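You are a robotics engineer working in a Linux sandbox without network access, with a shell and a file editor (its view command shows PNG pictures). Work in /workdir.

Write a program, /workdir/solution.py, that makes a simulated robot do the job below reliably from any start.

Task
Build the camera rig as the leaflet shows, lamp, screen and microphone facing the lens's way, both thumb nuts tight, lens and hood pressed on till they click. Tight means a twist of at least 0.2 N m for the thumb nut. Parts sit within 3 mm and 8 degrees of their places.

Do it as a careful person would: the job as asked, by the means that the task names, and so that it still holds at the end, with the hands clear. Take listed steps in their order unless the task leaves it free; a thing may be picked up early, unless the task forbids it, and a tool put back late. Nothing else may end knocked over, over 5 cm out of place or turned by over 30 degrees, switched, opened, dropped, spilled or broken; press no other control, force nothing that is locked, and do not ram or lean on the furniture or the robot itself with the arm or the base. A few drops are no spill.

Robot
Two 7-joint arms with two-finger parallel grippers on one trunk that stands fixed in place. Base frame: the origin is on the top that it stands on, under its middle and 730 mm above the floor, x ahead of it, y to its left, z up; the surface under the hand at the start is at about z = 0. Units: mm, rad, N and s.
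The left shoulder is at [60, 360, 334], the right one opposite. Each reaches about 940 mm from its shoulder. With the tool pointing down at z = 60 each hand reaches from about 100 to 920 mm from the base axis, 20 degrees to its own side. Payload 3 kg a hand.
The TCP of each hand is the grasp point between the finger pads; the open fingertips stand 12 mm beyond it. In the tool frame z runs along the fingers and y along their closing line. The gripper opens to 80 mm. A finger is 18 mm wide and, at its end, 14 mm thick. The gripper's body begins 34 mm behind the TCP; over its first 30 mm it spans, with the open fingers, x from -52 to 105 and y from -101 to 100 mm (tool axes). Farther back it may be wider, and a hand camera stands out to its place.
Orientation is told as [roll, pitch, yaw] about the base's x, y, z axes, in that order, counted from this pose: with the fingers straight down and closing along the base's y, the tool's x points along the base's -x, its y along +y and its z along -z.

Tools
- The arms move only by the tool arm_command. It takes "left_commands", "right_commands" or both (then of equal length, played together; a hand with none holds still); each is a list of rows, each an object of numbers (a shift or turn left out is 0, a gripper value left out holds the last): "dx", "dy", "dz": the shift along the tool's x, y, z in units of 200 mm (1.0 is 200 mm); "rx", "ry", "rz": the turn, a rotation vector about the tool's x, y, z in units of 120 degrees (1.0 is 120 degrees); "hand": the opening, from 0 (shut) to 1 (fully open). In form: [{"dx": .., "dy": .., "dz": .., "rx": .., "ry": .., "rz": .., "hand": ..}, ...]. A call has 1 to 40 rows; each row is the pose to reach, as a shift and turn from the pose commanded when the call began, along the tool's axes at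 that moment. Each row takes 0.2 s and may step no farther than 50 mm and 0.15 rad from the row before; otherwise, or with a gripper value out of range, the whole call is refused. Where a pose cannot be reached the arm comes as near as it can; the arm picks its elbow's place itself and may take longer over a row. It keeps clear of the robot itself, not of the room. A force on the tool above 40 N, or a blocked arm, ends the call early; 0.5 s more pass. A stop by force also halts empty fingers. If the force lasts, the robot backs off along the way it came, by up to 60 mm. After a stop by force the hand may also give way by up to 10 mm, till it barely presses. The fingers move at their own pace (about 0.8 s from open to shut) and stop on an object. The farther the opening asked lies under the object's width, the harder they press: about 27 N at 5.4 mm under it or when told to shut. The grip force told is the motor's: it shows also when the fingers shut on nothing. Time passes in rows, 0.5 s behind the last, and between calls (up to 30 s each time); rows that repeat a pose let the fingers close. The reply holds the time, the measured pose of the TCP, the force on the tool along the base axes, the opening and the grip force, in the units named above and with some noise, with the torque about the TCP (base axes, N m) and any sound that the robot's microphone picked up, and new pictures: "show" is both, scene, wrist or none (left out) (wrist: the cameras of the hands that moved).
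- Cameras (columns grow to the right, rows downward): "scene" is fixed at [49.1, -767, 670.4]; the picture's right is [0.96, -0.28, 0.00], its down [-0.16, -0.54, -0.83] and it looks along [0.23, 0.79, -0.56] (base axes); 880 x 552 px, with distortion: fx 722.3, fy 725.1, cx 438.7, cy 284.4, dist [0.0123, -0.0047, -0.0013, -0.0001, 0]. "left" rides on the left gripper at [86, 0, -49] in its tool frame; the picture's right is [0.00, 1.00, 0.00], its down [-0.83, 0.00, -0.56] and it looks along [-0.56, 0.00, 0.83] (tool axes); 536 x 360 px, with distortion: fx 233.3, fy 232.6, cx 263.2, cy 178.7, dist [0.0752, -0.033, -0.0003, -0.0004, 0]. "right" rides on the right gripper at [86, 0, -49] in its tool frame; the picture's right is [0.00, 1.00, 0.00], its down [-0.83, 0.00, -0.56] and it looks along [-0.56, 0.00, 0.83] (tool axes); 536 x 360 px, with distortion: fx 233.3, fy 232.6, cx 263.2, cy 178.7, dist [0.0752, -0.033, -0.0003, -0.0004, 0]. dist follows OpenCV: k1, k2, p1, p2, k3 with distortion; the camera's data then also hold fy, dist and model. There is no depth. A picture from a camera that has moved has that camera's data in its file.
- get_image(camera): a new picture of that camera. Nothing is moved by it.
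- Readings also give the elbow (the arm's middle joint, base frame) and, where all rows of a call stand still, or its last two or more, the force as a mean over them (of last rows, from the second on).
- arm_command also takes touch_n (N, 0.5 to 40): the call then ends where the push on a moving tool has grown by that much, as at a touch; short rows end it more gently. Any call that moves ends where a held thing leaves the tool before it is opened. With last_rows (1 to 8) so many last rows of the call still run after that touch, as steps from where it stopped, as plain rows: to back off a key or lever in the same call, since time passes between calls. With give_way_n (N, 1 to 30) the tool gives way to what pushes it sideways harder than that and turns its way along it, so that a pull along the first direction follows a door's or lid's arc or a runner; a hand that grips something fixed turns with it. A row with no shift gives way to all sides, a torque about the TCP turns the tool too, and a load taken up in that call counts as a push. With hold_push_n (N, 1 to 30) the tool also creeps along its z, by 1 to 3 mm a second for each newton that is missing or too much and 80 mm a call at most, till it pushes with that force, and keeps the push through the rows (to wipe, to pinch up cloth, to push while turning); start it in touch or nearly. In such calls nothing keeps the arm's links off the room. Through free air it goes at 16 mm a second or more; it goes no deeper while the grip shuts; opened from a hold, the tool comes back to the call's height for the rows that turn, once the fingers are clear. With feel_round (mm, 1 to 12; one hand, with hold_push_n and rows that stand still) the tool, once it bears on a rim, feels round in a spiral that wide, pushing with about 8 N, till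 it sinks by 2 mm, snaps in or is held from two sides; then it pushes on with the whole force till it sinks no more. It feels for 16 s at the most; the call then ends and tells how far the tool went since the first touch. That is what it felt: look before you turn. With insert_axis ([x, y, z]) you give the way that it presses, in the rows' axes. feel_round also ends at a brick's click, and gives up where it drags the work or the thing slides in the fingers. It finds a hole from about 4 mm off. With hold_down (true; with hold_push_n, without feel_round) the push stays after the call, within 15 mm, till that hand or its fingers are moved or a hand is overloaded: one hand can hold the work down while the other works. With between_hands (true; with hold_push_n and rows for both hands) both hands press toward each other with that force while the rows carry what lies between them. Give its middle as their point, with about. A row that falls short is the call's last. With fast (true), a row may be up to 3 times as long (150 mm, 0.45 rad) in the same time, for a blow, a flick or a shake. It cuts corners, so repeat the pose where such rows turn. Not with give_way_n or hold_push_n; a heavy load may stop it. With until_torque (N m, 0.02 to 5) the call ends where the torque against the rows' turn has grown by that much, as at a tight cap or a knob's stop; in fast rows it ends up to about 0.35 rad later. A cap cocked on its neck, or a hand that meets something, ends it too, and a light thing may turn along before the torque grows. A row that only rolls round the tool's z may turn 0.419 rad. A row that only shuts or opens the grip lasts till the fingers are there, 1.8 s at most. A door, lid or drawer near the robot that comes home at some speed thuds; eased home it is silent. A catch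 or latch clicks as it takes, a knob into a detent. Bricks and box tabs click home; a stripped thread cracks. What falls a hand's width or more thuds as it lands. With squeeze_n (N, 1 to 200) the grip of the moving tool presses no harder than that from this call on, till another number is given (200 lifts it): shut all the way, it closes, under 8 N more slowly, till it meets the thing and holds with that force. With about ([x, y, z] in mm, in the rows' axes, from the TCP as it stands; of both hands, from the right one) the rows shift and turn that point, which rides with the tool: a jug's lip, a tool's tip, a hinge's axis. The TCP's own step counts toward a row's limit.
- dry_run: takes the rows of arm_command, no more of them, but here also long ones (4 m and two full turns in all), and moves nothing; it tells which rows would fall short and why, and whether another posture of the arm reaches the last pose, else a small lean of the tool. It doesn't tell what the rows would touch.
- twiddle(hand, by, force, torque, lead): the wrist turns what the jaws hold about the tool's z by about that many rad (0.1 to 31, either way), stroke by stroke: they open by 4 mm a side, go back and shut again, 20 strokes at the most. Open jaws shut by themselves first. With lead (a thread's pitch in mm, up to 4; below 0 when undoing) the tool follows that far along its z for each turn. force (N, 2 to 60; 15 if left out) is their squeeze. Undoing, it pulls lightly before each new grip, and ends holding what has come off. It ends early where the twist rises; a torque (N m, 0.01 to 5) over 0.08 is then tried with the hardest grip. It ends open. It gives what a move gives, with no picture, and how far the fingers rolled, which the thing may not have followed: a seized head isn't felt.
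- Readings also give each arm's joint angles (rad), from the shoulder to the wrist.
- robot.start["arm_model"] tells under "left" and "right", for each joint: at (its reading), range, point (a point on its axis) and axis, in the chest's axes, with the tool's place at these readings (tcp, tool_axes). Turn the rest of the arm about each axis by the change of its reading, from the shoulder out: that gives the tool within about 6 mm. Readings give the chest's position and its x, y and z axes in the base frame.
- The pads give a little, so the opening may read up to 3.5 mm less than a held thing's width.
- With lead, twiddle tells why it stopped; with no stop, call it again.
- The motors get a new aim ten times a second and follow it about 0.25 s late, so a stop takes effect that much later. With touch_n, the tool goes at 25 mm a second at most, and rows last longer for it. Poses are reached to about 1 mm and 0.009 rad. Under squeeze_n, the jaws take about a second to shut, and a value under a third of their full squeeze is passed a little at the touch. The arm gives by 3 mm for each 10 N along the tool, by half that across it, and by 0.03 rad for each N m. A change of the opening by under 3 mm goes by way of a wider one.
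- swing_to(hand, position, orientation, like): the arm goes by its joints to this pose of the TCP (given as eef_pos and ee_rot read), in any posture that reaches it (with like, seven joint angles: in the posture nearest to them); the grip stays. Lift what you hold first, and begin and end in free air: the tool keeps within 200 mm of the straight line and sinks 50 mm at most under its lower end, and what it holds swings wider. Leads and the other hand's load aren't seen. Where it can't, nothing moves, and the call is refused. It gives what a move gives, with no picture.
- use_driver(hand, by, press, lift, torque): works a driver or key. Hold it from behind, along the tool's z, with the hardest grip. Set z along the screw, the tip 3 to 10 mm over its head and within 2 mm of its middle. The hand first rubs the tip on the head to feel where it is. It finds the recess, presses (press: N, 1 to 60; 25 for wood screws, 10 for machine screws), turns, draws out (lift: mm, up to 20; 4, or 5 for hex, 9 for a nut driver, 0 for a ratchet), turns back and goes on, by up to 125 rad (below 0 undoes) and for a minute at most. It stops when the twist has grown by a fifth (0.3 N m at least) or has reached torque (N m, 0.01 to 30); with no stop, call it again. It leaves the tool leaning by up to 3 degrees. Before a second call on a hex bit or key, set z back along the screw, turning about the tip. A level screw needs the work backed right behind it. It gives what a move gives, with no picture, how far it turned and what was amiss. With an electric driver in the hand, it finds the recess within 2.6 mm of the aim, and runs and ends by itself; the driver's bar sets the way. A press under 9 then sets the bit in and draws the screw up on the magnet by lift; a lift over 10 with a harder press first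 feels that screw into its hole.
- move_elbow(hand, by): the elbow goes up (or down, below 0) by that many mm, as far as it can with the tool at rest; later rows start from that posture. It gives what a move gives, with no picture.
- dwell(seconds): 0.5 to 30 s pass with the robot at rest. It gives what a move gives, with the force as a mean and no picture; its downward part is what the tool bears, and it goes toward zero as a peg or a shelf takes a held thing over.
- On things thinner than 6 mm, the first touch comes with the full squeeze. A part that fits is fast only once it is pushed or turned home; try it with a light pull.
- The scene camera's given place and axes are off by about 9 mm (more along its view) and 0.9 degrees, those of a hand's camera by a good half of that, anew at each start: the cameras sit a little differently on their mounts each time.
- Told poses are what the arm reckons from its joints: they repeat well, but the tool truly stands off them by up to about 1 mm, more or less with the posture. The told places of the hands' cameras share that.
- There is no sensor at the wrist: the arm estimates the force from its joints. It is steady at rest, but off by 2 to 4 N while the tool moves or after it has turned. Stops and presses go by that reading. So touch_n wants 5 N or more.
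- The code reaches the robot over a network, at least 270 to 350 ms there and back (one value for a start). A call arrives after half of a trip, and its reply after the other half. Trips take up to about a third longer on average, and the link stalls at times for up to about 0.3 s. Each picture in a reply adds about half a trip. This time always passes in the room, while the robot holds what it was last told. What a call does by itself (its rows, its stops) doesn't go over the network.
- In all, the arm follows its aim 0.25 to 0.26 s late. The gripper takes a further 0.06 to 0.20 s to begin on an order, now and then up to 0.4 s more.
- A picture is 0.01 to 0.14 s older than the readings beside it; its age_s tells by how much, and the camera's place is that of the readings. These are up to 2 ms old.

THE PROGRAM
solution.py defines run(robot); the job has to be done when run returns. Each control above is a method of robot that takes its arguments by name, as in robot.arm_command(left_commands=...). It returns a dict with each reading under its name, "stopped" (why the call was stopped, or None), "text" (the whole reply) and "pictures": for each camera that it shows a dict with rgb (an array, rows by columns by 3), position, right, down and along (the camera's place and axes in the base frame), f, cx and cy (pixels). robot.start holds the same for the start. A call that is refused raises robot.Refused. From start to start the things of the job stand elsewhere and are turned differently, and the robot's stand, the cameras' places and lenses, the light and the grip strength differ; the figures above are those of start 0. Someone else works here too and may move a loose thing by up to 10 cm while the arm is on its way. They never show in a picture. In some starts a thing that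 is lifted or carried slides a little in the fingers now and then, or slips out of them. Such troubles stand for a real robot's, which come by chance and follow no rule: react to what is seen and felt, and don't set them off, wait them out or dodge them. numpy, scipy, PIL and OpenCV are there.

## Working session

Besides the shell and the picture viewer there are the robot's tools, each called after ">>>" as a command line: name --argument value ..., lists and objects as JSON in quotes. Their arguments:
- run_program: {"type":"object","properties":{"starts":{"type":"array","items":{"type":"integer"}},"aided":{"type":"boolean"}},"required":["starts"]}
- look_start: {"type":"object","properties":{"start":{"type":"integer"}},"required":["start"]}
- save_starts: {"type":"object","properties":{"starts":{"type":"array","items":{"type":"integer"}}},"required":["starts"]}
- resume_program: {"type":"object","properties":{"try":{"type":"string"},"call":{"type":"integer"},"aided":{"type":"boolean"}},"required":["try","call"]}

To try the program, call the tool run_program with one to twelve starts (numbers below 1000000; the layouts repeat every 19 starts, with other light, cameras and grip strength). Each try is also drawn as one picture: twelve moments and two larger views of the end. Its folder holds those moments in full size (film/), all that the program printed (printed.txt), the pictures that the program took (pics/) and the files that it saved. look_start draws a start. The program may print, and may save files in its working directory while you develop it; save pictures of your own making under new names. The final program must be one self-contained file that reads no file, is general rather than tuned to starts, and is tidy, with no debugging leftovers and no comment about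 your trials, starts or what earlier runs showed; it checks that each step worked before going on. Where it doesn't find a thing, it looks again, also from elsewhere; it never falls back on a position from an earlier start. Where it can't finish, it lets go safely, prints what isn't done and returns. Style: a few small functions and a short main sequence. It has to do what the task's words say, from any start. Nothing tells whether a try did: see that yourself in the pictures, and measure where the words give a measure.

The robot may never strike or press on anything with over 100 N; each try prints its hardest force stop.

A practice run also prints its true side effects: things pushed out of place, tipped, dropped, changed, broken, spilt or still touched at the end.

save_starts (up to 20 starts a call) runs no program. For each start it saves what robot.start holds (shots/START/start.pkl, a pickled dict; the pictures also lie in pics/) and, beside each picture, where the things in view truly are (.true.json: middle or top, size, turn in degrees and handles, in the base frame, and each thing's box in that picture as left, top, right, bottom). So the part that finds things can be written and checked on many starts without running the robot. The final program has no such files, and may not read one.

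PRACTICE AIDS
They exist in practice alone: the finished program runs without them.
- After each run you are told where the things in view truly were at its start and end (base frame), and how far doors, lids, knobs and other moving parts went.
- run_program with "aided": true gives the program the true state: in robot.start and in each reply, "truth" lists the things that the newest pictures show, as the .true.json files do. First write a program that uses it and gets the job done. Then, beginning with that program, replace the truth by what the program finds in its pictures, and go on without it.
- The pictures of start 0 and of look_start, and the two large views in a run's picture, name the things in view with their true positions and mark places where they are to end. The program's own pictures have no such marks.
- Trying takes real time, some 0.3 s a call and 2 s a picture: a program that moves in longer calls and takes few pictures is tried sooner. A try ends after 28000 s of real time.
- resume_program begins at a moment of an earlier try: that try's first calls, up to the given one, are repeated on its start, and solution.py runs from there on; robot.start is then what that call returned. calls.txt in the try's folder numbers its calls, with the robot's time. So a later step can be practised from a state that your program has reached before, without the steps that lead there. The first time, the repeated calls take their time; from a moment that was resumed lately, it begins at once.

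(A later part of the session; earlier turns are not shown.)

```bash
cd /workdir; cat dev/i_*.py dev/j_*.py
```

```text
from g_survey import *
from h_find import *
# ---------------------------------------------------------------- the robot and what it knows of its table

MAST = Shape(cylinder(55, (0, 40), 'slate'), block((-130, 50), 34, (0, 85), 'slate'), block((-90, -4), 22, (0, 900), 'slate'), step=7).points
# Camera places for the left arm (the right one mirrors them), each with the bearing and dip of the view.
SURVEY = [((400, 430, 400), 15, 45), ((450, 340, 400), 35, 62), ((410, 380, 400), 0, 85), ((270, 300, 400), 0, 88), ((250, 80, 400), -35, 88),
          ((420, -20, 400), -60, 75), ((430, 200, 385), -45, 50), ((400, 60, 370), 0, 40), ((440, -40, 400), 55, 55), ((430, 130, 400), 85, 80)]
NEXT_DOOR = [((440, -560, 400), 0, 45), ((470, -330, 400), -15, 52)]
# Parts that are easily told apart come first, so that they hide their pixels from the search for the others.
SEARCH_ORDER = ('baseplate', 'camera', 'release plate', 'filter', 'memory card', 'bridge bar', 'side grip', 'side grip', 'battery', 'power bank',
                'shock mount', 'thumb nut', 'thumb nut', 'windscreen', 'lens', 'monitor', 'hood', 'lamp', 'microphone')
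IN_HOLDER = {name: Shape(*SHAPES[name].solids, holder) for name, holder in HOLDERS.items()}
SURE = 0.8


def camera_at(place, bearing, dip):
    """The tool pose that puts the hand camera at a place, looking along a bearing and down by dip degrees."""
    return shift(*place) @ turn(Z, bearing) @ turn(Y, dip - 55.8) @ TOOL_DOWN @ shift(*-CAMERA_MOUNT[:3, 3])


class Bench:
    """Both arms, the things of known shape, other clutter and the flat bounds of the room."""

    def __init__(self, robot):
        self.robot, self.arms = robot, [Arm(robot, side) for side in ('left', 'right')]
        self.things, self.clutter, self.bounds = [], np.zeros((0, 3)), np.array([[*Z, 272]])
        self.parked, self.kept_free = {}, np.zeros((0, 4, 4))

    def other(self, arm):
        return self.arms[arm is self.arms[0]]

    def named(self, name):
        return [thing for thing in self.things if thing.name == name]

    def rig(self):
        return [thing for thing in self.things if thing.lineage()[-1].name == 'baseplate']

    def standing(self, without=()):
        """The things that no hand holds."""
        return [thing for thing in self.things if thing.lineage()[-1].parent is None and thing not in without]

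    def obstacles(self, arm, without=(), parked=False):
        other = self.other(arm)
        points = np.vstack([MAST, self.clutter] + [thing.points() for thing in self.standing(without)])
        return Obstacles(points, self.bounds, self.parked[other] if parked else other.spheres())

    def look(self, arm, hide_load=False):
        picture = self.robot.get_image(camera=arm.side)['pictures'][arm.side]
        hidden = np.vstack([self.other(arm).spheres(), arm.chain.trunk_balls(), carried(arm.load + [0, 0, 0, 5], arm.pose)[:hide_load * len(arm.load)]])
        snapshot(self, arm, picture, hidden)  # dev
        return View(picture, arm, hidden)

    def go(self, arm, poses):
        """Takes the tool to the first of the poses that it can reach on a clear way; False if there is none."""
        obstacles = self.obstacles(arm)
        postures, costs = arm.postures(np.array(poses), obstacles, arm.shape(), 8)
        return any(arm.travel(q, obstacles) for q in postures[np.isfinite(costs)][:4])

    def park(self, arm):
        home = shift(330, arm.outward * 430, 480) @ TOOL_DOWN
        if np.abs(gap(arm.pose, home)).max() > 10 and not self.go(arm, [home]):
            raise Trouble(f'the {arm.side} arm finds no way to its side')
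        self.parked[arm] = arm.spheres()


def take_survey(bench, stray=0):
    """Pictures of the whole table from both hands, from places up to stray mm off the usual ones."""
    views = []
    for arm in bench.arms:
        bench.park(bench.other(arm))
        mirrored = [((x, arm.outward * y, z), arm.outward * bearing, dip) for (x, y, z), bearing, dip in SURVEY]
        for place, bearing, dip in NEXT_DOOR * (arm.side == 'right') + mirrored:
            if bench.go(arm, [camera_at(place + stray * RNG.uniform((-1, -0.5, 0), (0.3, 0.5, 0.5)), bearing, dip)]):
                views.append(bench.look(arm, hide_load=True))
    bench.park(bench.arms[1])
    return views


def table_area(bench, margin=0):
    """Low and high corner of the stretch of table in front of the leaflet."""
    x, y = bench.named('leaflet')[0].pose[:2, 3]
    return (40, y - 520 - margin), (x + 190, y + 500)


def look_round(bench, point, nearest=270):
    """Pictures of a place from several sides."""
    views = []
    for arm in sorted(bench.arms, key=lambda arm: abs(np.linalg.norm((point - arm.chain.points[0])[:2]) - 480) + 150 * bool(arm.held)):
        if len(views) < 3:
            bench.park(bench.other(arm))
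            facing = np.degrees(np.arctan2(*(point - arm.chain.points[0])[1::-1]))
            for bearing, dip in ((-75, 50), (0, 45), (0, 85), (75, 50)):
                sight = (turn(Z, facing + bearing) @ turn(Y, dip))[:3, 0]
                if bench.go(arm, [camera_at(point - (nearest + more) * sight, facing + bearing, dip) for more in (0, 60, 130, 200)]):
                    views.append(bench.look(arm, hide_load=True))
    return views


def find_part(name, votes, views, others):
    return find(name, IN_HOLDER.get(name, SHAPES[name]), shift(z=5 * (name in HOLDERS)), votes, views, others)


def find_parts(bench, views, enough):
    """Adds the parts that are not yet known. Returns the others: their names and the likeliest things."""
    votes, doubtful = Votes(views, bench.things, *table_area(bench)), []
    wanted = [(name, SURE) for k, name in enumerate(SEARCH_ORDER) if SEARCH_ORDER[:k + 1].count(name) > len(bench.named(name))]
    for k, (name, least) in enumerate(wanted):
        belief, thing = find_part(name, votes, views, bench.things)
        log('found', name, float(belief)) if belief < 0.85 else None  # dev
        if belief > least:
            bench.things.append(thing)
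        elif [name for name, _ in wanted[:k + 1]].count(name) <= SEARCH_ORDER.count(name):
            wanted.append((name, enough))
        else:
            doubtful.append((name, thing))
    return doubtful


def map_room(bench, views):
    """Sharpens the camera mounts on the parts, and notes the walls and the clutter."""
    parts = [thing for thing in bench.things if thing.name in SHAPES]
    fit([on_table(part) for part in parts] + [Leeway(arm.mount, (3, 3, 3, 0.5, 0.5, 0.5)) for arm in bench.arms]
        + [Leeway(view, (0.4, 0.4, 0.4, 0.06, 0.06, 0.06)) for view in views], views, bench.things, (3, 2), 150)
    for arm in bench.arms:
        arm.mount.seat = arm.mount.local
    fit([on_table(leaflet, (4, 4, 0, 0, 0, 0.5)) for leaflet in bench.named('leaflet')], views, bench.things)
    clutter = find_clutter(views, bench.things, *table_area(bench, 220))
    apart = cKDTree(np.vstack([thing.points()[:, :2] for thing in bench.things])).query(clutter[:, :2])[0]
    bench.clutter = clutter[(apart > 22) & (clutter @ bench.bounds[1, :3] - bench.bounds[1, 3] > 65)]
    bench.bounds[0, 3] = 0


def note_walls(bench):
    """Takes the walls to be right behind the leaflets' stands, and some way to the left of the first leaflet."""
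    feet = [shift(*leaflet.pose[:2, 3]) @ turn(Z, heading(leaflet.pose)) for leaflet in bench.named('leaflet')]
    back = apply(np.array(feet), grid((195,), (-210, 210), (0,)))[..., 0].max()
    bench.bounds = np.array([bench.bounds[0], [*-X, -back], [*-Y, -feet[0][1, 3] - 670]])


def explore(bench):
    """Looks the table over till the leaflet and all parts are found."""
    for arm in bench.arms:
        arm.move(moved(arm.pose, Z * max(0, 400 - arm.pose[2, 3])))
    views, doubtful = [], []
    for k, enough in enumerate((SURE, 0.75, 0.7, 0.62, 0.55)):
        places = [thing.centre for _, thing in doubtful if thing]
        views += sum((look_round(bench, place) for place in places), []) if places and k != 3 else take_survey(bench, 25 * k)
        bench.things = bench.things or find_leaflets(calibrate(bench.arms, views), views)
        doubtful = [('leaflet', None)]
        if bench.things:
            note_walls(bench)
            doubtful = find_parts(bench, views, enough)
        if not doubtful:
            map_room(bench, views)
            save(bench, '_explored')  # dev
            return
    raise Stuck('these are nowhere to be seen: ' + ', '.join(name for name, _ in doubtful))
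from i_bench import *
# ---------------------------------------------------------------- choosing how to hold a part

TILTS = span(-60, 60, 12)
SPINS = np.array([turn(Z, yaw) for yaw in range(0, 360, 15)])
BY_X, BY_Y = turn(Z, 90), np.eye(4)
# Pinches: width, lie of the closing line, the pads' middle, its sideways shifts, the level that the tips stay above, awkwardness.
PINCHES = {
    'baseplate': [(18, BY_X, (55, 38, 112), (0,), 14, 0), (18, BY_Y, (55, 38, 112), (0,), 14, 0.3)],
    'release plate': [(70, BY_X, (0, 0, 0), (0, 11, -11), 0, 0), (40, BY_Y, (0, 0, 0), (0, 20, -20), 0, 0), (32, BY_X, (0, 0, 12), (0,), 11.5, 0.3),
                      (10, BY_Y, (0, 0, 12), (0,), 11.5, 0.5)],
    'power bank': [(32, BY_Y, (0, 0, 30), (0, 16, -16), 13, 0), (60, BY_X, (0, 0, 30), (0,), 13, 0)],
    'camera': [(53, BY_Y, (0, -3.5, 51), (0,), 0, 0), (46, BY_Y, (0, 0, 56), (38, -38), 0, 0.8)],
    'memory card': [(2.2, BY_X, (0, 0, 31), (0,), 20, 0)],
    'battery': [(18, BY_X, (0, 0, 40), (0,), 30, 0), (30, BY_Y, (0, 0, 40), (0,), 30, 0)],
    'side grip': [(27.8, BY_Y, (0, 0, 79), (0,), 0, 0)],
    'bridge bar': [(36, BY_Y, (0, 0, 0), (0, 20, -20, 45, -45, 70, -70), -0.5, 0), (12, BY_X, (-24, 0, 8), (0,), 7.5, 1)],
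    'thumb nut': [(27, BY_Y, (0, 0, 0), (0,), 3, 0)],
    'lens': [(48, BY_Y, (0, 0, 28), (0,), 8, 0)],
    'hood': [(53.6, BY_Y, (0, 0, 15), (0,), 0, 0)],
    'shock mount': [(24, BY_Y, (0, 0, 13), (0,), 0, 0), (20, BY_X, (0, 0, 13), (0,), 0, 0)],
    'lamp': [(56, BY_X, (0, 0, 40), (0,), 0, 0), (22, BY_Y, (0, 0, 42), (0, 12, -12), 0, 0.2)],
    'microphone': [(19, BY_X, (0, 0, 25), (0, 22), 0, 0)] + [(width, BY_X @ turn(X, roll), (0, 0, 25.5), (aside,), 0, 1)
                                                              for width, aside in ((19, 22), (17, -24)) for roll in (0, -24, 24)],
    'filter': [(3, BY_Y, (0, 0, 54), (0, 12, -12), 48, 0)],
    'windscreen': [(29.2, BY_Y, (0, 0, 19), (0,), 0, 0)],
    'monitor': [(20, BY_Y, (0, 0, 48), (0, 25, -25), 0, 0)],
}
STRETCH = span(0, 240, 8)
ROOMY = 18.0


class Hold:
    """The tool's pose in a part's frame, the width between the pads and how awkward it is."""

    def __init__(self, pose, width, cost=0.0):
        self.pose, self.width, self.cost = pose, width, cost


def symmetries(name):
    return SPINS[::1 if name in ROUND else 24 if name in ONE_WAY else 12]


def loose_parts(bench, but=None):
    """The parts that stand on the table by themselves and may be set aside."""
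    return [thing for thing in bench.things if thing.name in PINCHES and thing.name not in ('baseplate', *HOLDERS) and thing.parent is None and thing is not but]


def holds(part, tilts=TILTS):
    """Ways to hold a part that stands upright."""
    found = []
    for width, lie, middle, shifts, level, cost in PINCHES[part.name]:
        for aside, flip, tilt in itertools.product(shifts, (0, 180)[:1 + (part.name in ONE_WAY)], tilts):
            lift = max(0, level + 1.5 + 9 * np.abs(turn(Y, tilt)[0, :3]).sum() - middle[2])
            pose = shift(*middle) @ lie @ shift(aside, 0, lift) @ turn(Z, flip) @ turn(Y, tilt) @ TOOL_DOWN @ shift(z=-3)
            body = carried(HAND_BALLS, pose)
            if (np.minimum(part.shape.depth(body[:, :3]), body[:, 2] - 1.7) - body[:, 3]).min() > 1:
                found.append(Hold(pose, width, cost + abs(tilt) / 100 + 0.1 * (tilt < 0) + abs(aside) / 50))
    return found


def cover(shape):
    """Small spheres all over a shape."""
    points = shape.points[np.unique(np.rint(shape.points / 7), axis=0, return_index=True)[1]]
    return np.c_[points, np.full(len(points), 1.0)]


def clearance(obstacles, poses, opening):
    """Room round the hand at each pose; the fingers may come 2.5 mm closer to things than the body."""
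    shape = hand_balls(opening)
    return np.minimum(obstacles.hand_room(poses, shape[:len(HAND_BALLS)]) - 2.5, obstacles.hand_room(poses, shape[len(HAND_BALLS):]))


def way_out(obstacles, pose, way, length, opening, load=np.zeros((0, 4))):
    """Shifts that lead length mm along way and then up to where hand and load have most room, and the least room on them; None if blocked."""
    offsets = np.outer(np.minimum(STRETCH, length), way) + np.outer(np.maximum(STRETCH - length, 0), Z)
    poses, rooms, best = moved(np.tile(pose, (len(offsets), 1, 1)), offsets), [], (2.0, None)
    for i, out in enumerate(STRETCH >= length):
        if i % 5 == 0:
            rooms.extend(clearance(obstacles, poses[i:i + 5], opening))
        room = min(rooms[i], obstacles.hand_room(poses[i:i + 1], load)[0]) if out and len(load) else rooms[i]
        if out and room > best[0] + 1:
            best = room, (np.array([length * way, offsets[i]]), min(rooms[:i + 1]))
        if room < 0.2 or best[0] > ROOMY:
            break
    return best[1]


class Stop:
    """Where a hand picks up or sets down: the hold, the part's pose, the opening, and the ways out when empty and when laden."""

    def __init__(self, hold, part_pose, opening, load, empty, laden):
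        self.hold, self.part_pose, self.pose, self.opening, self.load = hold, part_pose, part_pose @ hold.pose, opening, load
        self.empty, self.laden, self.cost = empty[0], laden[0], hold.cost / 2 + 1.5 / (1 + min(empty[1], laden[1]))
        self.arm = self.postures = None

    def sweep(self):
        """Spheres that cover what the arm and its load pass through."""
        hand, spheres = hand_balls(self.opening), [self.arm.chain.link_balls(self.postures[:1])[1][0] + [0, 0, 0, 4]]
        for way, shape in ((self.empty, hand), (self.laden, np.vstack([hand, self.load]))):
            spheres += [carried(shape, moved(self.pose, share * offset)) for offset in way for share in (0, 0.33, 0.67, 1)]
        return np.vstack(spheres)


def reachable(arm, obstacles, stops):
    """Copies of those stops whose ways the arm can follow, with its postures at the stop and at the ends of both ways."""
    shape, poses = HAND_BALLS[::6], np.array([stop.pose for stop in stops])
    q, cost = arm.postures(poses, obstacles, shape, -8)
    postures = [q]
    for ways in np.array([(stop.empty, stop.laden) for stop in stops]).transpose(1, 2, 0, 3):
        end = q
        for offsets in ways:
            end, ok = arm.chain.solve(moved(poses, offsets), end, 7)
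            cost[~ok | (arm.chain.slack(end) < 0.05) | (obstacles.arm_room(arm.chain, end, shape) < -8)] = np.inf
        postures.append(end)
    failures = sum((np.abs(poses - shunned).max(1) < [0.3, 0.3, 0.3, 25]).all(1) for shunned in arm.shunned)
    cost += np.where(failures < 2, 2 * failures, np.inf)
    for k in np.flatnonzero(np.isfinite(cost)):
        stop = copy.copy(stops[k])
        stop.arm, stop.postures, stop.cost = arm, np.array(postures)[:, k], stop.cost + cost[k]
        yield stop


def stops_at(bench, part, poses, options, wider, length, without=(), lifted=True, yaws=(0,)):
    """Stops for the optional holds on a part at any of the poses, turned by any of the yaws about the pinch.

    The fingers open by wider mm, the part leaves by length mm along its own z, and the things without are ignored.
    """
    arms = [part.parent] if part.parent in bench.arms else bench.arms
    obstacles, spheres, stops = bench.obstacles(arms[0], [part, *without], parked=True), cover(SHAPES[part.name]), []
    for hold in options:
        opening, load, pivot = min(80, hold.width + wider), carried(spheres, inv(hold.pose)), shift(*hold.pose[:2, 3])
        turned = np.vstack([poses @ pivot @ turn(Z, yaw) @ inv(pivot) for yaw in yaws])
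        for part_pose in turned[clearance(obstacles, turned @ hold.pose, opening) > 0.2]:
            pose = part_pose @ hold.pose
            empty = way_out(obstacles, pose, -pose[:3, 2], 56, opening) or way_out(obstacles, pose, Z, 56, opening)
            laden = way_out(obstacles, pose, part_pose[:3, 2], length, opening, load) if empty and lifted else empty
            if laden:
                stops.append(Stop(hold, part_pose, opening, load, empty, laden))
    return [stop for arm in arms if stops for stop in reachable(arm, bench.obstacles(arm, [part, *without], parked=True), stops)]


def picks_of(bench, part, options, without=()):
    return stops_at(bench, part, part.pose @ symmetries(part.name), options, 14, 24, without)


def askew_picks(bench, part, options, without):
    """Stops where the fingers come down askew round a part, and turn it as they shut."""
    stops = stops_at(bench, part, part.pose @ symmetries(part.name), options, 55, 24, without, yaws=(-45, -25, 25, 45))
    itself, others = Obstacles(part.points(), bench.bounds, None), bench.obstacles(bench.arms[0], [part, *without])
    return [stop for stop in stops if others.hand_room(moved(stop.pose, 6 * Z)[None], stop.load)[0] > 3
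            and clearance(itself, np.array([moved(stop.pose, share * stop.empty[0]) for share in (0, 0.2, 0.4)]), stop.opening).min() > 2]


def places_for(bench, part, step, options, without=()):
    if part.name == 'thumb nut':
        options = [hold for hold in options if hold.pose[2, 2] < -0.998 and abs(hold.pose[0, 3]) < 2]
    return stops_at(bench, part, step.goal(bench) @ symmetries(part.name), options, 7, step.depth + 14, without)


def cheapest(stops):
    return min(stops, key=lambda stop: stop.cost, default=None)


def best_pair(picks, places):
    """The cheapest pick and place that share arm and hold; None if there are none."""
    best = {(stop.arm, stop.hold): stop for stop in sorted(places, key=lambda stop: -stop.cost)}
    pairs = [(pick, best[pick.arm, pick.hold]) for pick in picks if (pick.arm, pick.hold) in best]
    return min(pairs, key=lambda pair: pair[0].cost + pair[1].cost, default=None)


def note_blockers(stops, things):
    """Notes for each stop which of the things are in its way, and adds their number to its cost."""
    for stop in stops:
        spheres = stop.sweep()
        stop.blockers = []
        for thing in things:
            near = spheres[np.linalg.norm(spheres[:, :3] - thing.centre, axis=1) < spheres[:, 3] + thing.shape.radius + 5]
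            if len(near) and (thing.shape.depth(apply(inv(thing.pose), near[:, :3])) - near[:, 3]).min() < 4:
                stop.blockers.append(thing)
        stop.cost += len(stop.blockers)
    return stops


def free_spots(bench, part, count=10):
    """Poses on the table with room all round, away from the rig and its front, best first."""
    leaflet, bases = bench.named('leaflet')[0].pose, np.vstack([bench.named('baseplate')[0].pose[None], bench.kept_free])
    spots = grid(span(180, leaflet[0, 3] + 80, 20), leaflet[1, 3] + span(-330, 370, 20))
    trunks = [apply(shift(*arm.chain.points[0]), 90 * cylinder(90, (0, 1), 'white').ring(90, 10)) for arm in bench.arms]
    points = np.vstack([bench.obstacles(bench.arms[0], [part]).tree.data, *trunks, *apply(bases, SHAPES['baseplate'].points[::9])])
    room = cKDTree(points[:, :2]).query(spots)[0] - np.hypot(*SHAPES[part.name].points[:, :2].T).max()
    x, y, _ = apply(inv(bases[-1]), np.c_[spots, 0 * room]).T
    from_rig = np.hypot(np.maximum(np.abs(x) - 100, 0), np.maximum(np.abs(y + 90) - 150, 0))
    from_trunk = np.min([np.linalg.norm(spots - arm.chain.points[0][:2], axis=1) for arm in bench.arms], 0)
    score = np.where(room > 12, np.minimum(room, 90) + 0.4 * np.minimum(from_rig, 110) + 0.3 * np.minimum(from_trunk, 300), -np.inf)
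    for _ in range(count):
        best = spots[score.argmax()]
        if np.isfinite(score.max()):
            yield shift(*best)
        score[np.linalg.norm(spots - best, axis=1) < 45] = -np.inf
```

```bash
cd /workdir; cat dev/k_*.py
```

```text
from j_plan import *
# ---------------------------------------------------------------- the leaflet's steps


class Step:
    """A part, what it goes on, its pose there, and how far it slides on along its own -z."""

    def __init__(self, name, host, seat, depth):
        self.name, self.host, self.seat, self.depth = name, host, seat, depth

    def goal(self, bench):
        return bench.named(self.host)[0].pose @ self.seat


STEPS = [
    Step('release plate', 'baseplate', shift(0, -25, 14), 8),
    Step('power bank', 'baseplate', shift(-45, 36, 14), 12),
    Step('camera', 'release plate', shift(z=12), 9),
    Step('memory card', 'camera', shift(40, 0, 44.3), 20),
    Step('battery', 'camera', shift(-40, 0, 34.3), 30),
    Step('side grip', 'baseplate', shift(-76, -25, 14), 105),
    Step('side grip', 'baseplate', shift(76, -25, 14), 105),
    Step('bridge bar', 'baseplate', shift(0, -25, 105), 14),
    Step('thumb nut', 'baseplate', shift(-76, -25, 113), 6),
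    Step('thumb nut', 'baseplate', shift(76, -25, 113), 6),
    Step('lens', 'camera', shift(0, -23, 33.2) @ FORWARD, 7),
    Step('hood', 'lens', shift(z=44), 8),
    Step('shock mount', 'bridge bar', shift(34, 0, 8), 12),
    Step('lamp', 'bridge bar', shift(-24, 0, 8), 12),
    Step('microphone', 'shock mount', shift(z=22), 12),
    Step('filter', 'lamp', shift(0, -13.2, 8), 32),
    Step('windscreen', 'microphone', shift(0, -13, 25.5) @ FORWARD, 30),
    Step('monitor', 'baseplate', shift(55, 38, 125), 12),
]
TIGHT_SPOTS = ('release plate', 'lens', 'hood', 'windscreen')
CLICKING = ('lens', 'hood')
ON_STUDS = ('shock mount', 'lamp', 'microphone', 'monitor')
PITCH = 1.25

# ---------------------------------------------------------------- picking up and putting on


class Lost(Trouble):
    """A thing is not where it was thought to be."""

    def __init__(self, thing):
        super().__init__(f'the {thing.name} is not where it was')
        self.thing = thing


def enter(bench, stop, laden):
    """Brings the hand to the outer end of its way in to a stop. The stop is shunned till the visit has worked."""
    arm = stop.arm
    bench.park(bench.other(arm))
    arm.shunned.append(stop.pose)
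    if not arm.travel(stop.postures[1 + laden], bench.obstacles(arm)):
        raise Trouble(f'the {arm.side} arm finds no clear way')
    arm.way_back = [moved(stop.pose, offset) for offset in (stop.laden if laden else stop.empty)]


def leave(arm, way):
    arm.shunned.pop()
    arm.way_back = [moved(arm.aim, offset) for offset in way]
    arm.back_out()


def check_grip(arm):
    if not -4.5 < arm.opening - arm.hold.width < 2.5 or arm.opening < 0.3 * arm.hold.width:
        raise Lost(arm.held)


def confirm(bench, part, view):
    """Fits a standing part to a close view; if it fits badly, tries farther off."""
    start, tried = part.local, []
    for spread, reach in ((2.5, 16), (10, 50), (10, 50)):
        part.local = start
        hunt(on_table(part), [part], [view], bench.things, np.array([1, 1, 0, 0, 0, 1.5 * (part.name not in ROUND)]) * spread, reach)
        tried.append((settle(part, [view], bench.things, (4, 2, 2), 400, (0,)) - 0.1 * bool(tried), part.local))
        if tried[0][0] > 0.75:
            break
    belief, part.local = max(tried, key=lambda t: t[0])
    log('close-up', part.name, [round(t[0].item(), 2) for t in tried], gap(start, part.local)[[0, 1, 5]])  # dev
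    if belief < 0.55:
        part.local = start
        raise Lost(part)


def check_neighbours(bench, view):
    """Makes sure that the loose parts near the hand stand where they did."""
    for part in bench.things:
        if part.name in SHAPES and part not in bench.rig() and part.parent is None and np.linalg.norm(part.centre - view.tool[:3, 3]) < 220:
            start = part.local
            support, part.local = fit([on_table(part, (3, 3, 0, 0, 0, 2))], [view], bench.things, (4, 2), 120, unseen=1)[0], start
            if support < 0.25:
                log('neighbour', part.name, support)  # dev
                raise Lost(part)


def pick(bench, part, stop):
    arm, before = stop.arm, part.pose
    log('===== pick', part.name, arm.side, f'w{stop.hold.width} tilt {np.degrees(np.arcsin(stop.hold.pose[2, 0])):.0f} cost {stop.cost:.1f}')  # dev
    arm.set_opening(stop.opening)
    enter(bench, stop, False)
    arm.reach(arm.way_back[0])
    view = bench.look(arm)
    confirm(bench, part, view)
    check_neighbours(bench, view)
    if np.abs(gap(before, part.pose)).max() > 6:
        arm.shunned.pop()
        raise Trouble(f'the {part.name} has moved')
    pose = part.pose @ inv(before) @ stop.pose
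    arm.reach(moved(pose, 0.6 * stop.empty[0]), pose, step=5, touch_n=9)
    arm.set_opening(0)
    log('opening', arm.opening, stop.hold.width)  # dev
    if part.shape is IN_HOLDER.get(part.name):
        bench.things.append(Thing('holder', Shape(HOLDERS[part.name]), part.pose))
    part.shape, part.parent = SHAPES[part.name], arm
    part.local = nudge(gap(arm.pose, pose) * [1, 0, 1, 0, 1, 0]) @ inv(stop.hold.pose)
    arm.held, arm.hold, arm.grip, arm.load = part, stop.hold, part.local, stop.load
    check_grip(arm)
    leave(arm, stop.laden)
    check_grip(arm)


def in_hand(arm):
    """How the held part may differ from its grip, as far as the pads let it."""
    return Leeway(arm.held, (1, 0.15, 0.8, 0.4, 1, 0.4), inv(arm.grip), arm.grip)


def gauge_grip(bench, arm, view):
    """Fits the held part to a view; if it has slid in the fingers, notes the new grip."""
    part, start, tried = arm.held, arm.grip, []
    for spread, reach, doubt in ((0, 0, 0), (2, 18, 0.06), (6, 40, 0.15), (12, 60, 0.15)):
        part.local = arm.grip = start
        if spread:
            hunt(in_hand(arm), [part], [view], bench.things, spread * np.array([1, 0, 1, 0, 1.4, 0]), reach)
            arm.grip = part.local
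        belief = fit([in_hand(arm)], [view], bench.things, (4, 2))[0] + 0.6 * colour_match(part, [view], bench.things)
        tried.append((belief - doubt if spread else max(belief, 0.4), arm.grip, part.local))
        if spread and max(t[0] for t in tried) > 0.85:
            break
    _, arm.grip, part.local = max(tried, key=lambda t: t[0])
    slid = gap(inv(part.local), arm.hold.pose)
    log('grip', [round(float(t[0]), 2) for t in tried], slid[[0, 2, 4]])  # dev
    if np.abs(slid).max() > 3.5:
        arm.hold, arm.load = Hold(inv(part.local), arm.hold.width), carried(cover(part.shape), part.local)
        raise Trouble(f'the {part.name} has slid in the fingers')


def play_of(part):
    """How a fitted part may sit on its host."""
    yaw = 0 if part.name in ROUND else 2 if part.name in ON_STUDS else 0.6
    return Leeway(part, (0.25, 0.25, 0.1, 0.15, 0.15, yaw), anchor=part.seat)


def gauge_rig(bench, views, spread=3, extra=()):
    """Fits the rig, which may be about spread mm off, to close views, together with the extra leeways."""
    base, *fitted = sorted(bench.rig(), key=lambda thing: len(thing.lineage()))
    start = shift(*base.pose[:2, 3]) @ turn(Z, heading(base.pose))
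    stand = Leeway(base, (3 + spread, 3 + spread, 0.6, 0.1, 0.1, 1 + spread / 3), anchor=start)
    if spread:
        hunt(stand, bench.rig(), views, bench.things, (spread, spread, 0.5, 0, 0, spread / 3), 20 + 2 * spread)
    mounts = [Leeway(mount, (0.8, 0.8, 0.8, 0.15, 0.15, 0.15), anchor=mount.seat) for mount in {view.mount for view in views}]
    support = fit([stand, *map(play_of, fitted), *extra, *mounts], views, bench.things, (4, 2, 2))
    log('rig', support.round(2), 'base', stand.strayed().round(1), 'mount', mounts[0].strayed().round(1), *[e.strayed().round(1) for e in extra])  # dev
    if support[:1 + len(fitted)].max() < 0.5:
        for mount in mounts:
            mount.item.local = mount.anchor
        raise Lost(base)


def line_up(bench, arm, host, hover):
    """Brings the held part from the end of its way in to a pose on its host, as the hand camera sees both."""
    part, view = arm.held, bench.look(arm)
    gauge_grip(bench, arm, view)
    grip = in_hand(arm)
    gauge_rig(bench, [view], 3, [grip])
    check_neighbours(bench, view)
    if np.abs(gap(arm.aim, arm.way_back[0])).max() > 1:
        arm.reach(arm.way_back[0])
    for _ in range(3):
        arm.ease_to(host.pose @ hover @ inv(part.local))
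        gauge_rig(bench, [bench.look(arm)], 0, [grip])
        off = gap(host.pose @ hover, part.pose)
        log('off', off.round(1))  # dev
        if np.abs(off).max() < 1.5:
            break
    arm.ease_to(host.pose @ hover @ inv(part.local))


def insert(arm, step, goal):
    """Slides the held part home, feeling for the opening if it bears on the rim. True if it is home."""
    axis, replies = goal[:3, 2], []

    def to_go():
        return gap(goal, arm.held.pose)[2]

    def push(till, stride, force):
        replies.append(arm.move(moved(arm.aim, -axis * (to_go() - till)), step=stride, touch_n=force))
        log('push', f'{till:.0f}', gap(goal, arm.held.pose).round(1), 'TOUCH' * bool(replies[-1]['stopped']), replies[-1].get('heard') or '')  # dev

    push(step.depth - 5, 1, 6)
    if to_go() > step.depth - 3:
        replies.append(arm.follow([arm.aim] * 2, hold_push_n=10, feel_round=3, insert_axis=(-axis @ arm.aim[:3, :3]).tolist()))
        log('felt', gap(goal, arm.held.pose).round(1), replies[-1]['stopped'], replies[-1].get('heard') or '')  # dev
        if to_go() > step.depth - 2.5:
            return False
    if to_go() > 6:
        push(3, 3, 8)
    push(-9, 1, 18 if step.name in CLICKING else 12)
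    clicked = any('snap' in str(reply.get('heard')) for reply in replies)
    return clicked or (to_go() < min(step.depth / 2 - 0.5, 4.5) and step.name not in CLICKING)


def screw_on(arm, step, goal):
    """Sets the held nut on its rod and turns it till it is tight. True if it went all the way down; if not, it is held again, off the thread."""
    arm.move(moved(arm.aim, -12 * Z), step=1, touch_n=6)
    start, turned, travel = arm.aim[:3, 3], 0, 7.8
    log('on rod', gap(goal, arm.held.pose).round(1))  # dev
    for _ in range(5):
        reply = arm.twiddle(by=16, lead=PITCH, torque=0.35)
        turned += reply['fingers rolled']
        sunk = min(travel, turned * PITCH / (2 * np.pi))
        log('twiddled', arm.pose[:3, 3] - start, sunk, reply['fingers rolled'], reply['stopped'])  # dev
        arm.reach(frame(start - sunk * Z, arm.aim[:3, :3]))
        if 'torque asked for' in str(reply['stopped']):
            if sunk > travel - 1.5:
                return True
            break
    arm.twiddle(by=-min(31, turned + 6), lead=-PITCH)
    arm.set_opening(0)
    return False


def let_go(arm, stop):
    arm.held, arm.load = None, arm.load[:0]
    arm.set_opening(max(stop.opening, arm.opening))
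    leave(arm, stop.empty)


def put_on(bench, arm, step):
    """Takes the held part to the rig and fits it."""
    part, host = arm.held, bench.named(step.host)[0]
    stop = cheapest(places_for(bench, part, step, [arm.hold]))
    if stop is None:
        raise Trouble(f'the {part.name} cannot be put on as it is held')
    seat = inv(host.pose) @ stop.part_pose
    enter(bench, stop, True)
    for _ in range(3):
        check_grip(arm)
        line_up(bench, arm, host, seat @ shift(z=step.depth + 4))
        save(bench, '_hover')  # dev
        if (screw_on if part.name == 'thumb nut' else insert)(arm, step, host.pose @ seat):
            break
        check_grip(arm)
        arm.reach(arm.way_back[0], step=5)
    else:
        raise Trouble(f'the {part.name} does not go on')
    part.parent, part.local, part.seat = host, step.seat, step.seat
    let_go(arm, stop)
    check_seated(bench, part, step, [bench.look(arm)])


def seating(bench, part, step, views):
    """Tries a fitted part at several heights over its seat. Returns how well the best is borne out, and how far it is off the seat."""
    part.local, tried, spins = step.seat, [], part.name not in ROUND
    gauge_rig(bench, views)
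    for share in (0, 0.5, 1):
        part.local = step.seat @ shift(z=share * step.depth)
        loose = Leeway(part, (1, 1, 0.7, 0.5, 0.5, 3 * spins))
        hunt(loose, [part], views, bench.things, (1, 1, 1, 0, 0, 2 * spins))
        tried.append((fit([loose], views, bench.things, (3, 2))[0] + 0.3 * colour_match(part, views, bench.things) - 0.08 * bool(share), part.local))
    belief, part.local = max(tried, key=lambda t: t[0])
    log('seated', part.name, *[f'{t[0]:.2f}' for t in tried], gap(step.seat, part.local).round(1))  # dev
    return belief, gap(step.seat, part.local)


def check_seated(bench, part, step, views):
    """Makes sure that a part sits in its place; if not, it counts as loose again."""
    for _ in range(2):
        belief, off = seating(bench, part, step, views)
        if (belief > 0.42 and np.linalg.norm(off[:3]) < 2.7) or part.name in ('thumb nut', *CLICKING):
            part.local = step.seat @ turn(Z, np.clip(off[5], -5, 5))
            return gauge_rig(bench, views, 0)
        views = views[:1] + look_round(bench, part.centre, 170)
    part.parent, part.local = None, part.pose
    raise Trouble(f'the {part.name} is not home') if belief > 0.42 else Lost(part)


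def put_down(bench, arm, targets):
    """Stands the held part on the table, at the first of the targets (sets of poses) where it can."""
    part = arm.held
    stop = next(filter(None, (cheapest(stops_at(bench, part, poses, [arm.hold], 14, 24)) for poses in targets)), None)
    if stop is None:
        raise Stuck(f'there is no room to put the {part.name} down')
    enter(bench, stop, True)
    check_grip(arm)
    gauge_grip(bench, arm, bench.look(arm))
    pose = stop.part_pose @ inv(part.local)
    arm.reach(arm.way_back[0])
    arm.reach(moved(pose, 6 * Z), step=5, touch_n=9)
    arm.move(moved(pose, -5 * Z), step=1, touch_n=6)
    log('put down', gap(stop.part_pose, part.pose).round(1))  # dev
    part.parent, part.local = None, shift(*part.pose[:2, 3]) @ turn(Z, heading(part.pose))
    let_go(arm, stop)
    confirm(bench, part, bench.look(arm))


def put_away(bench, arm):
    put_down(bench, arm, (spot @ SPINS[::2] for spot in free_spots(bench, arm.held)))
```

```bash
cd /workdir; cat dev/l_*.py dev/m_*.py; cat dev/harness.py
```

```text
from k_hands import *
# ---------------------------------------------------------------- making room for a step


def clear_way(bench, part, step=None, depth=0):
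    """Moves one thing that keeps the part from being picked up or put on, or else the part itself."""
    others, options = loose_parts(bench, part), holds(part)
    square = picks_of(bench, part, options, others)
    ends = [note_blockers(square or askew_picks(bench, part, options, others), others)]
    if step and square:
        ends.append(note_blockers(places_for(bench, part, step, options, others), others))
        if not ends[1]:
            return tow_rig(bench, step)
    if not ends[0] or depth > 2:
        raise Stuck(f'no hand gets at the {part.name}')
    stops = len(ends) > 1 and best_pair(*ends) or [cheapest(end) for end in ends]
    blockers = [thing for stop in stops for thing in stop.blockers]
    if not square and not blockers:
        log('##### askew', part.name)  # dev
        pick(bench, part, stops[0])
        return put_away(bench, stops[0].arm)
    nearest = min(others, key=lambda thing: min(np.linalg.norm(thing.centre - stop.pose[:3, 3]) for stop in stops))
    set_aside(bench, min(blockers, key=lambda thing: -thing.centre[2], default=nearest), depth=depth + 1)


def move_to(bench, part, targets, depth=0):
    """Carries a part to the first of the targets (sets of poses on the table) that it can be carried to."""
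    options = holds(part)
    picks = picks_of(bench, part, options)
    if not picks:
        clear_way(bench, part, depth=depth)
        return move_to(bench, part, targets, depth)
    options = list({stop.hold: None for stop in sorted(picks, key=lambda stop: stop.cost)})[:12]
    for poses in targets:
        pair = best_pair(picks, stops_at(bench, part, poses, options, 14, 24))
        if pair:
            pick(bench, part, pair[0])
            return put_down(bench, pair[0].arm, [pair[1].part_pose[None]])
    raise Stuck(f'there is no room for the {part.name}')


def set_aside(bench, part, places=(), depth=0):
    """Moves a part to a free spot; with places, turned so that it can be carried from there to one of them."""
    def targets():
        options = list({stop.hold: None for stop in sorted(places, key=lambda stop: stop.cost)})[:6]
        for spot in free_spots(bench, part):
            onward = places and best_pair(stops_at(bench, part, spot @ SPINS[::2], options, 14, 24), places)
            if onward or not places:
                yield onward[0].part_pose @ symmetries(part.name) if onward else spot @ SPINS[::3]

    log('##### set aside', part.name, len(places))  # dev
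    move_to(bench, part, targets(), depth)


def arrange(bench, step):
    """Moves things till a part for the step can be carried to its seat in one go. Returns that part and where to pick it."""
    for _ in range(8):
        parts = [part for part in bench.named(step.name) if part.parent is None]
        options = holds(parts[0])
        places = {part: places_for(bench, part, step, options) for part in parts}
        picks = {part: picks_of(bench, part, options) for part in parts}
        pairs = {part: best_pair(picks[part], places[part]) for part in parts}
        part = min(parts, key=lambda part: sum(stop.cost for stop in pairs[part]) if pairs[part] else 1e3 - bool(picks[part]))
        if pairs[part]:
            return part, pairs[part][0]
        if picks[part] and places[part] and part.name not in HOLDERS:
            set_aside(bench, part, places[part])
        else:
            clear_way(bench, part, step)
    raise Stuck(f'the way of the {step.name} stays blocked')


def imagined(bench, base_pose):
    """A copy of the bench to think with, the rig at another pose."""
    trial, twins = copy.copy(bench), {thing: copy.copy(thing) for thing in bench.things}
    trial.things = list(twins.values())
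    for twin in trial.things:
        twin.parent = twins.get(twin.parent, twin.parent)
    trial.named('baseplate')[0].local = base_pose
    return trial


def built_in_thought(trial, steps):
    """Gives each step with the loose parts for it; then one of them counts as fitted."""
    for step in steps:
        parts = [part for part in trial.named(step.name) if part.parent is None]
        yield step, parts
        parts[0].parent, parts[0].local, parts[0].shape = trial.named(step.host)[0], step.seat, SHAPES[step.name]


def rescue_parts(bench):
    """Sets aside the parts that no hand could get at once the rig has grown beside them."""
    base = bench.named('baseplate')[0]
    trial, shut_in = imagined(bench, base.pose), {}
    for _, parts in built_in_thought(trial, STEPS):
        for part in parts:
            if part.name not in HOLDERS and np.linalg.norm(part.centre - base.centre) < 220 and not picks_of(trial, part, holds(part), loose_parts(trial)):
                shut_in[bench.things[trial.things.index(part)]] = True
    log('##### shut in', [part.name for part in shut_in])  # dev
    for part in shut_in:
        set_aside(bench, part)


# ---------------------------------------------------------------- towing the rig, which is too heavy to carry

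POST = np.array([55, 38, 0])


def trail(pose, bearing, length):
    """Poses of the baseplate as its post is drawn along a bearing and its far corner drags behind."""
    post, yaw, poses = apply(pose, POST), heading(pose), []
    for _ in range(0, length + 1, 5):
        poses.append(shift(*post[:2]) @ turn(Z, yaw) @ shift(*-POST))
        post = post + 5 * turn(Z, bearing)[:3, 0]
        yaw += np.degrees(5 / 160 * np.sin(np.radians(bearing - yaw) - np.arctan2(POST[1], POST[0])))
    return np.array(poses)


def tow_routes(bench, step):
    """Trails that end where the step and the later ones have room, with the loose parts in their way; the easiest first."""
    base, loose, routes = bench.named('baseplate')[0], loose_parts(bench), []
    fixed = bench.obstacles(bench.arms[0], loose + bench.rig())
    body = np.vstack([carried(cover(thing.shape)[::3], inv(base.pose) @ thing.pose) for thing in bench.rig()] + [balls(span(-100, 100, 7), (-60, 60), 8, 1)])
    body, front = body[body[:, 2] > 7], balls(span(-40, 40, 20), span(-170, -70, 20), (50, 110), 5)
    for aside, length in itertools.product(span(-75, 75, 15), (40, 70, 100, 130, 160)):
        poses = trail(base.pose, heading(base.pose) + 35 + aside, length)
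        rooms = fixed.hand_room(poses[::2], body)
        trunks = [np.linalg.norm(poses[-1, :2, 3] - arm.chain.points[0][:2]) for arm in bench.arms]
        if (rooms > np.minimum(rooms[0] - 2, 6)).all() and min(trunks) > 260:
            swept = cKDTree(apply(poses[::2], body[:, :3]).reshape(-1, 3))
            blockers = [part for part in loose if swept.query(part.points()[::5], distance_upper_bound=14)[0].min() < 14]
            routes.append((len(blockers) + length / 100 + abs(aside) / 150 - fixed.hand_room(poses[-1:], front)[0] / 8, poses, blockers))
    for _, poses, blockers in sorted(routes, key=lambda route: route[0])[:20]:
        trial = imagined(bench, poses[-1])
        if all(places_for(trial, parts[0], later, holds(parts[0]), loose_parts(trial))
               for later, parts in built_in_thought(trial, STEPS[STEPS.index(step):]) if later is step or later.name in TIGHT_SPOTS):
            yield poses, blockers


def tow_stop(bench, poses):
    """The best stop at the post from which the arm can follow the whole trail."""
    base = bench.named('baseplate')[0]
    for stop in sorted(stops_at(bench, base, poses[:1], holds(base, TILTS[3:-3]), 14, 0, lifted=False), key=lambda stop: stop.cost):
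        arm, obstacles = stop.arm, bench.obstacles(stop.arm, bench.rig(), parked=True)
        q, ok = arm.chain.solve(poses @ stop.hold.pose, np.tile(stop.postures[0], (len(poses), 1)))
        if ok.all() and arm.chain.slack(q).min() > 0.15 and obstacles.arm_room(arm.chain, q, hand_balls(stop.opening)).min() > 0:
            return stop


def tow(bench, stop, poses):
    """Draws the rig along by its post, pulling up so that the table bears less of it."""
    arm, base = stop.arm, bench.named('baseplate')[0]
    log('===== tow', arm.side, poses[0, :2, 3], heading(poses[0]), poses[-1, :2, 3], heading(poses[-1]))  # dev
    arm.set_opening(stop.opening)
    enter(bench, stop, False)
    arm.reach(arm.way_back[0])
    gauge_rig(bench, [bench.look(arm)])
    way = base.pose @ inv(poses[0]) @ poses @ stop.hold.pose
    arm.reach(moved(way[0], 0.6 * stop.empty[0]), way[0], step=5, touch_n=9)
    arm.set_opening(0)
    arm.move(*moved(way, 6 * Z), step=5)
    arm.move(moved(arm.aim, (way[0, 2, 3] - arm.aim[2, 3]) * Z))
    end = arm.pose @ inv(stop.hold.pose)
    base.local = shift(*end[:2, 3]) @ turn(Z, heading(end))
    arm.set_opening(stop.opening + 10)
    leave(arm, stop.empty @ (way[0, :3, :3] @ arm.aim[:3, :3].T))
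    gauge_rig(bench, [bench.look(arm)] + look_round(bench, base.centre, 220), 12)


def tow_rig(bench, step):
    """Clears a route and tows the rig to where it has room for the step."""
    for poses, blockers in tow_routes(bench, step):
        stop = tow_stop(bench, poses)
        if stop:
            log('##### tow route', [part.name for part in blockers])  # dev
            bench.kept_free = poses
            for part in blockers:
                set_aside(bench, part)
            bench.kept_free = poses[:0]
            return tow(bench, stop, poses)
    raise Stuck(f'the rig has no room for the {step.name}')
from l_steps import *
# ---------------------------------------------------------------- the job


def look_again(bench, thing):
    """Finds a thing, with all that rides on it, that is no longer where it was: first round that place, then all over the table."""
    group = [other for other in bench.things if thing in other.lineage()]
    shape = Shape(*[solid.placed(inv(thing.pose) @ other.pose) for other in group for solid in other.shape.solids])
    others, place = [other for other in bench.standing() if other not in group], thing.centre * [1, 1, 0]
    for stray in (None, 0, 70):
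        views = look_round(bench, place, 240 + shape.radius) if stray is None else take_survey(bench, stray)
        area = (place[:2] - 170 - shape.radius, place[:2] + 170 + shape.radius) if stray is None else table_area(bench)
        belief, found = find(thing.name, shape, shift(z=-thing.shape.points[:, 2].min()), Votes(views, others, *area), views, others)
        log('look again', thing.name, belief, found and found.pose[:3, 3])  # dev
        if belief > 0.7:
            thing.local = found.pose
            return
    raise Stuck(f'the {thing.name} is nowhere to be seen')


def recover(bench, trouble):
    """Gets the hands out of where they are, and finds what was lost."""
    for arm in bench.arms:
        if arm.held and isinstance(trouble, Lost) and trouble.thing is arm.held:
            arm.held.parent, arm.held.local = None, shift(*arm.held.centre[:2])
            arm.held, arm.load = None, arm.load[:0]
            arm.set_opening(min(80, arm.hold.width + 14))
        arm.back_out()
    if isinstance(trouble, Lost):
        look_again(bench, trouble.thing)


def persist(bench, task, *arguments):
    """Does a task, starting it afresh after any trouble."""
    trouble = None
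    for _ in range(10):
        try:
            if trouble:
                recover(bench, trouble)
            return task(bench, *arguments)
        except Stuck:
            raise
        except (Trouble, bench.robot.Refused) as new:
            trouble = new
            print(f'{trouble}; trying again')
            log('!!!!!', trouble)  # dev
    raise Stuck(str(trouble))


def carry_out(bench, step):
    for arm in bench.arms:
        if arm.held and arm.held.name == step.name and places_for(bench, arm.held, step, [arm.hold]):
            return put_on(bench, arm, step)
        if arm.held:
            put_away(bench, arm)
    part, stop = arrange(bench, step)
    pick(bench, part, stop)
    put_on(bench, stop.arm, step)


def withdraw(bench, arm):
    """Stands down what the hand holds and takes the arm to its side."""
    arm.back_out()
    if arm.held:
        put_away(bench, arm)
    bench.park(arm)


def run(robot):
    bench, to_do = Bench(robot), list(STEPS)
    bench, to_do = begin(bench, to_do, globals())  # dev
    try:
        persist(bench, explore)
        persist(bench, rescue_parts)
        while to_do:
            bench.done = len(STEPS) - len(to_do); save(bench, f'_{bench.done}')  # dev
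            persist(bench, carry_out, to_do[0])
            to_do.pop(0)
    except Stuck as trouble:
        print(f'Stopped, because {trouble}. Not fitted: {", ".join(step.name for step in to_do)}.')
    for arm in sorted(bench.arms, key=lambda arm: not arm.held):
        try:
            persist(bench, withdraw, arm)
        except Stuck as trouble:
            print(f'The {arm.side} arm stays where it is, because {trouble}.')
    save(bench, '_end')  # dev
"""dev only: logging robot proxy, checkpoints"""
import sys; sys.path.insert(0,'/workdir/dev')
import os
os.environ.setdefault('OMP_NUM_THREADS','1'); os.environ.setdefault('OPENBLAS_NUM_THREADS','1')
import pickle,time,resource,numpy as np,cv2
cv2.setNumThreads(1)
np.set_printoptions(precision=2,suppress=True,linewidth=200)
class Proxy:
    def __init__(s,robot,n=0): s._r=robot; s.n=n; s.start=robot.start; s.Refused=robot.Refused; s.clock=0; s.log=LOG[0]=open('calls.log','a',buffering=1)
    def __getstate__(s): return dict(n=s.n)
    def __setstate__(s,d): s.__dict__.update(d)
    def __getattr__(s,k):
        if k.startswith('_'): raise AttributeError(k)
        f=getattr(s._r,k)
        def call(**a):
            s.n+=1
            short={q:(len(v) if q.endswith('commands') else np.round(v,2).tolist() if isinstance(v,(list,float)) else v) for q,v in a.items() if q not in('like','orientation')}
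            try: r=f(**a)
            except Exception as e:
                s.log.write(f'{s.n} {k} {short} REFUSED {e}\n'); raise
            side=a.get('hand') or ('left' if 'left_commands' in a else 'right')
            if 'clock' in r:
                s.clock=r['clock']
                extra={q:v for q,v in r.items() if not q.startswith(('left','right','chest')) and q not in('clock','text','pictures','truth','stopped')}
                s.log.write(f"{s.n} t{r['clock']:.0f} {k} {short} -> {np.array(r[side+'_eef_pos'])} F{np.array(r[side+'_force'])} M{np.array(r[side+'_wrist_torque'])} o{r[side+'_opening']} g{r[side+'_gripper_force']} {r['stopped'] or ''} {extra or ''}\n")
                open('texts.log','a').write(f"--- {s.n}\n{r['text']}\n")
            else: s.log.write(f'{s.n} {k} {short}\n')
            return r
        return call
def save(bench,tag=''):
    for a in bench.arms: a.reply={k:v for k,v in a.reply.items() if k!='pictures'}
    pickle.dump(bench,open(f'ck_{bench.robot.n:04d}{tag}.pkl','wb'))
def load(path,robot=None):
    bench=pickle.load(open(path,'rb'))
    if robot is not None:
        bench.robot=Proxy(robot,bench.robot.n)
        for a in bench.arms: a.robot=bench.robot
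    return bench
def mem(): return resource.getrusage(resource.RUSAGE_SELF).ru_maxrss//1024

LOG=[None]
def log(*a):
    if LOG[0] is not None: LOG[0].write('      # '+' '.join(f'{x:.2f}' if isinstance(x,float) else str(x) for x in a)+'\n')
def snapshot(bench,arm,picture,hidden):
    os.makedirs('views',exist_ok=True); T=bench.things
    things=[(t.name,len(t.shape.solids),t.local,None if t.parent is None else T.index(t.parent) if t.parent in T else t.parent.side) for t in T]
    pickle.dump(dict(side=arm.side,pic={k:v for k,v in picture.items() if k!='rgb'},png=cv2.imencode('.png',picture['rgb'])[1],pose=arm.pose,opening=arm.opening,hidden=hidden,
        mount=arm.mount.local,things=things,poses={a.side:a.pose for a in bench.arms}),open(f'views/{bench.robot.n:04d}.pkl','wb'))

RESUME=[None]
def begin(bench,to_do,G):
    robot=bench.robot
    if robot.start['clock']>0:
        path=min(RESUME,key=lambda p:abs(max(a.reply['clock'] for a in load(p).arms)-robot.start['clock']))
        bench=load(path,robot)
        for t in bench.things:
            if t.name in G['SHAPES']: t.shape=G['IN_HOLDER'][t.name] if t.name in G['IN_HOLDER'] and len(t.shape.solids)==2 else G['SHAPES'][t.name]
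        G['explore']=lambda b:None
        if hasattr(bench,'done'): G['rescue_parts']=lambda b:None
        return bench,to_do[getattr(bench,'done',0):]
    bench.robot=Proxy(robot)
    for a in bench.arms: a.robot=bench.robot
    return bench,to_do
```

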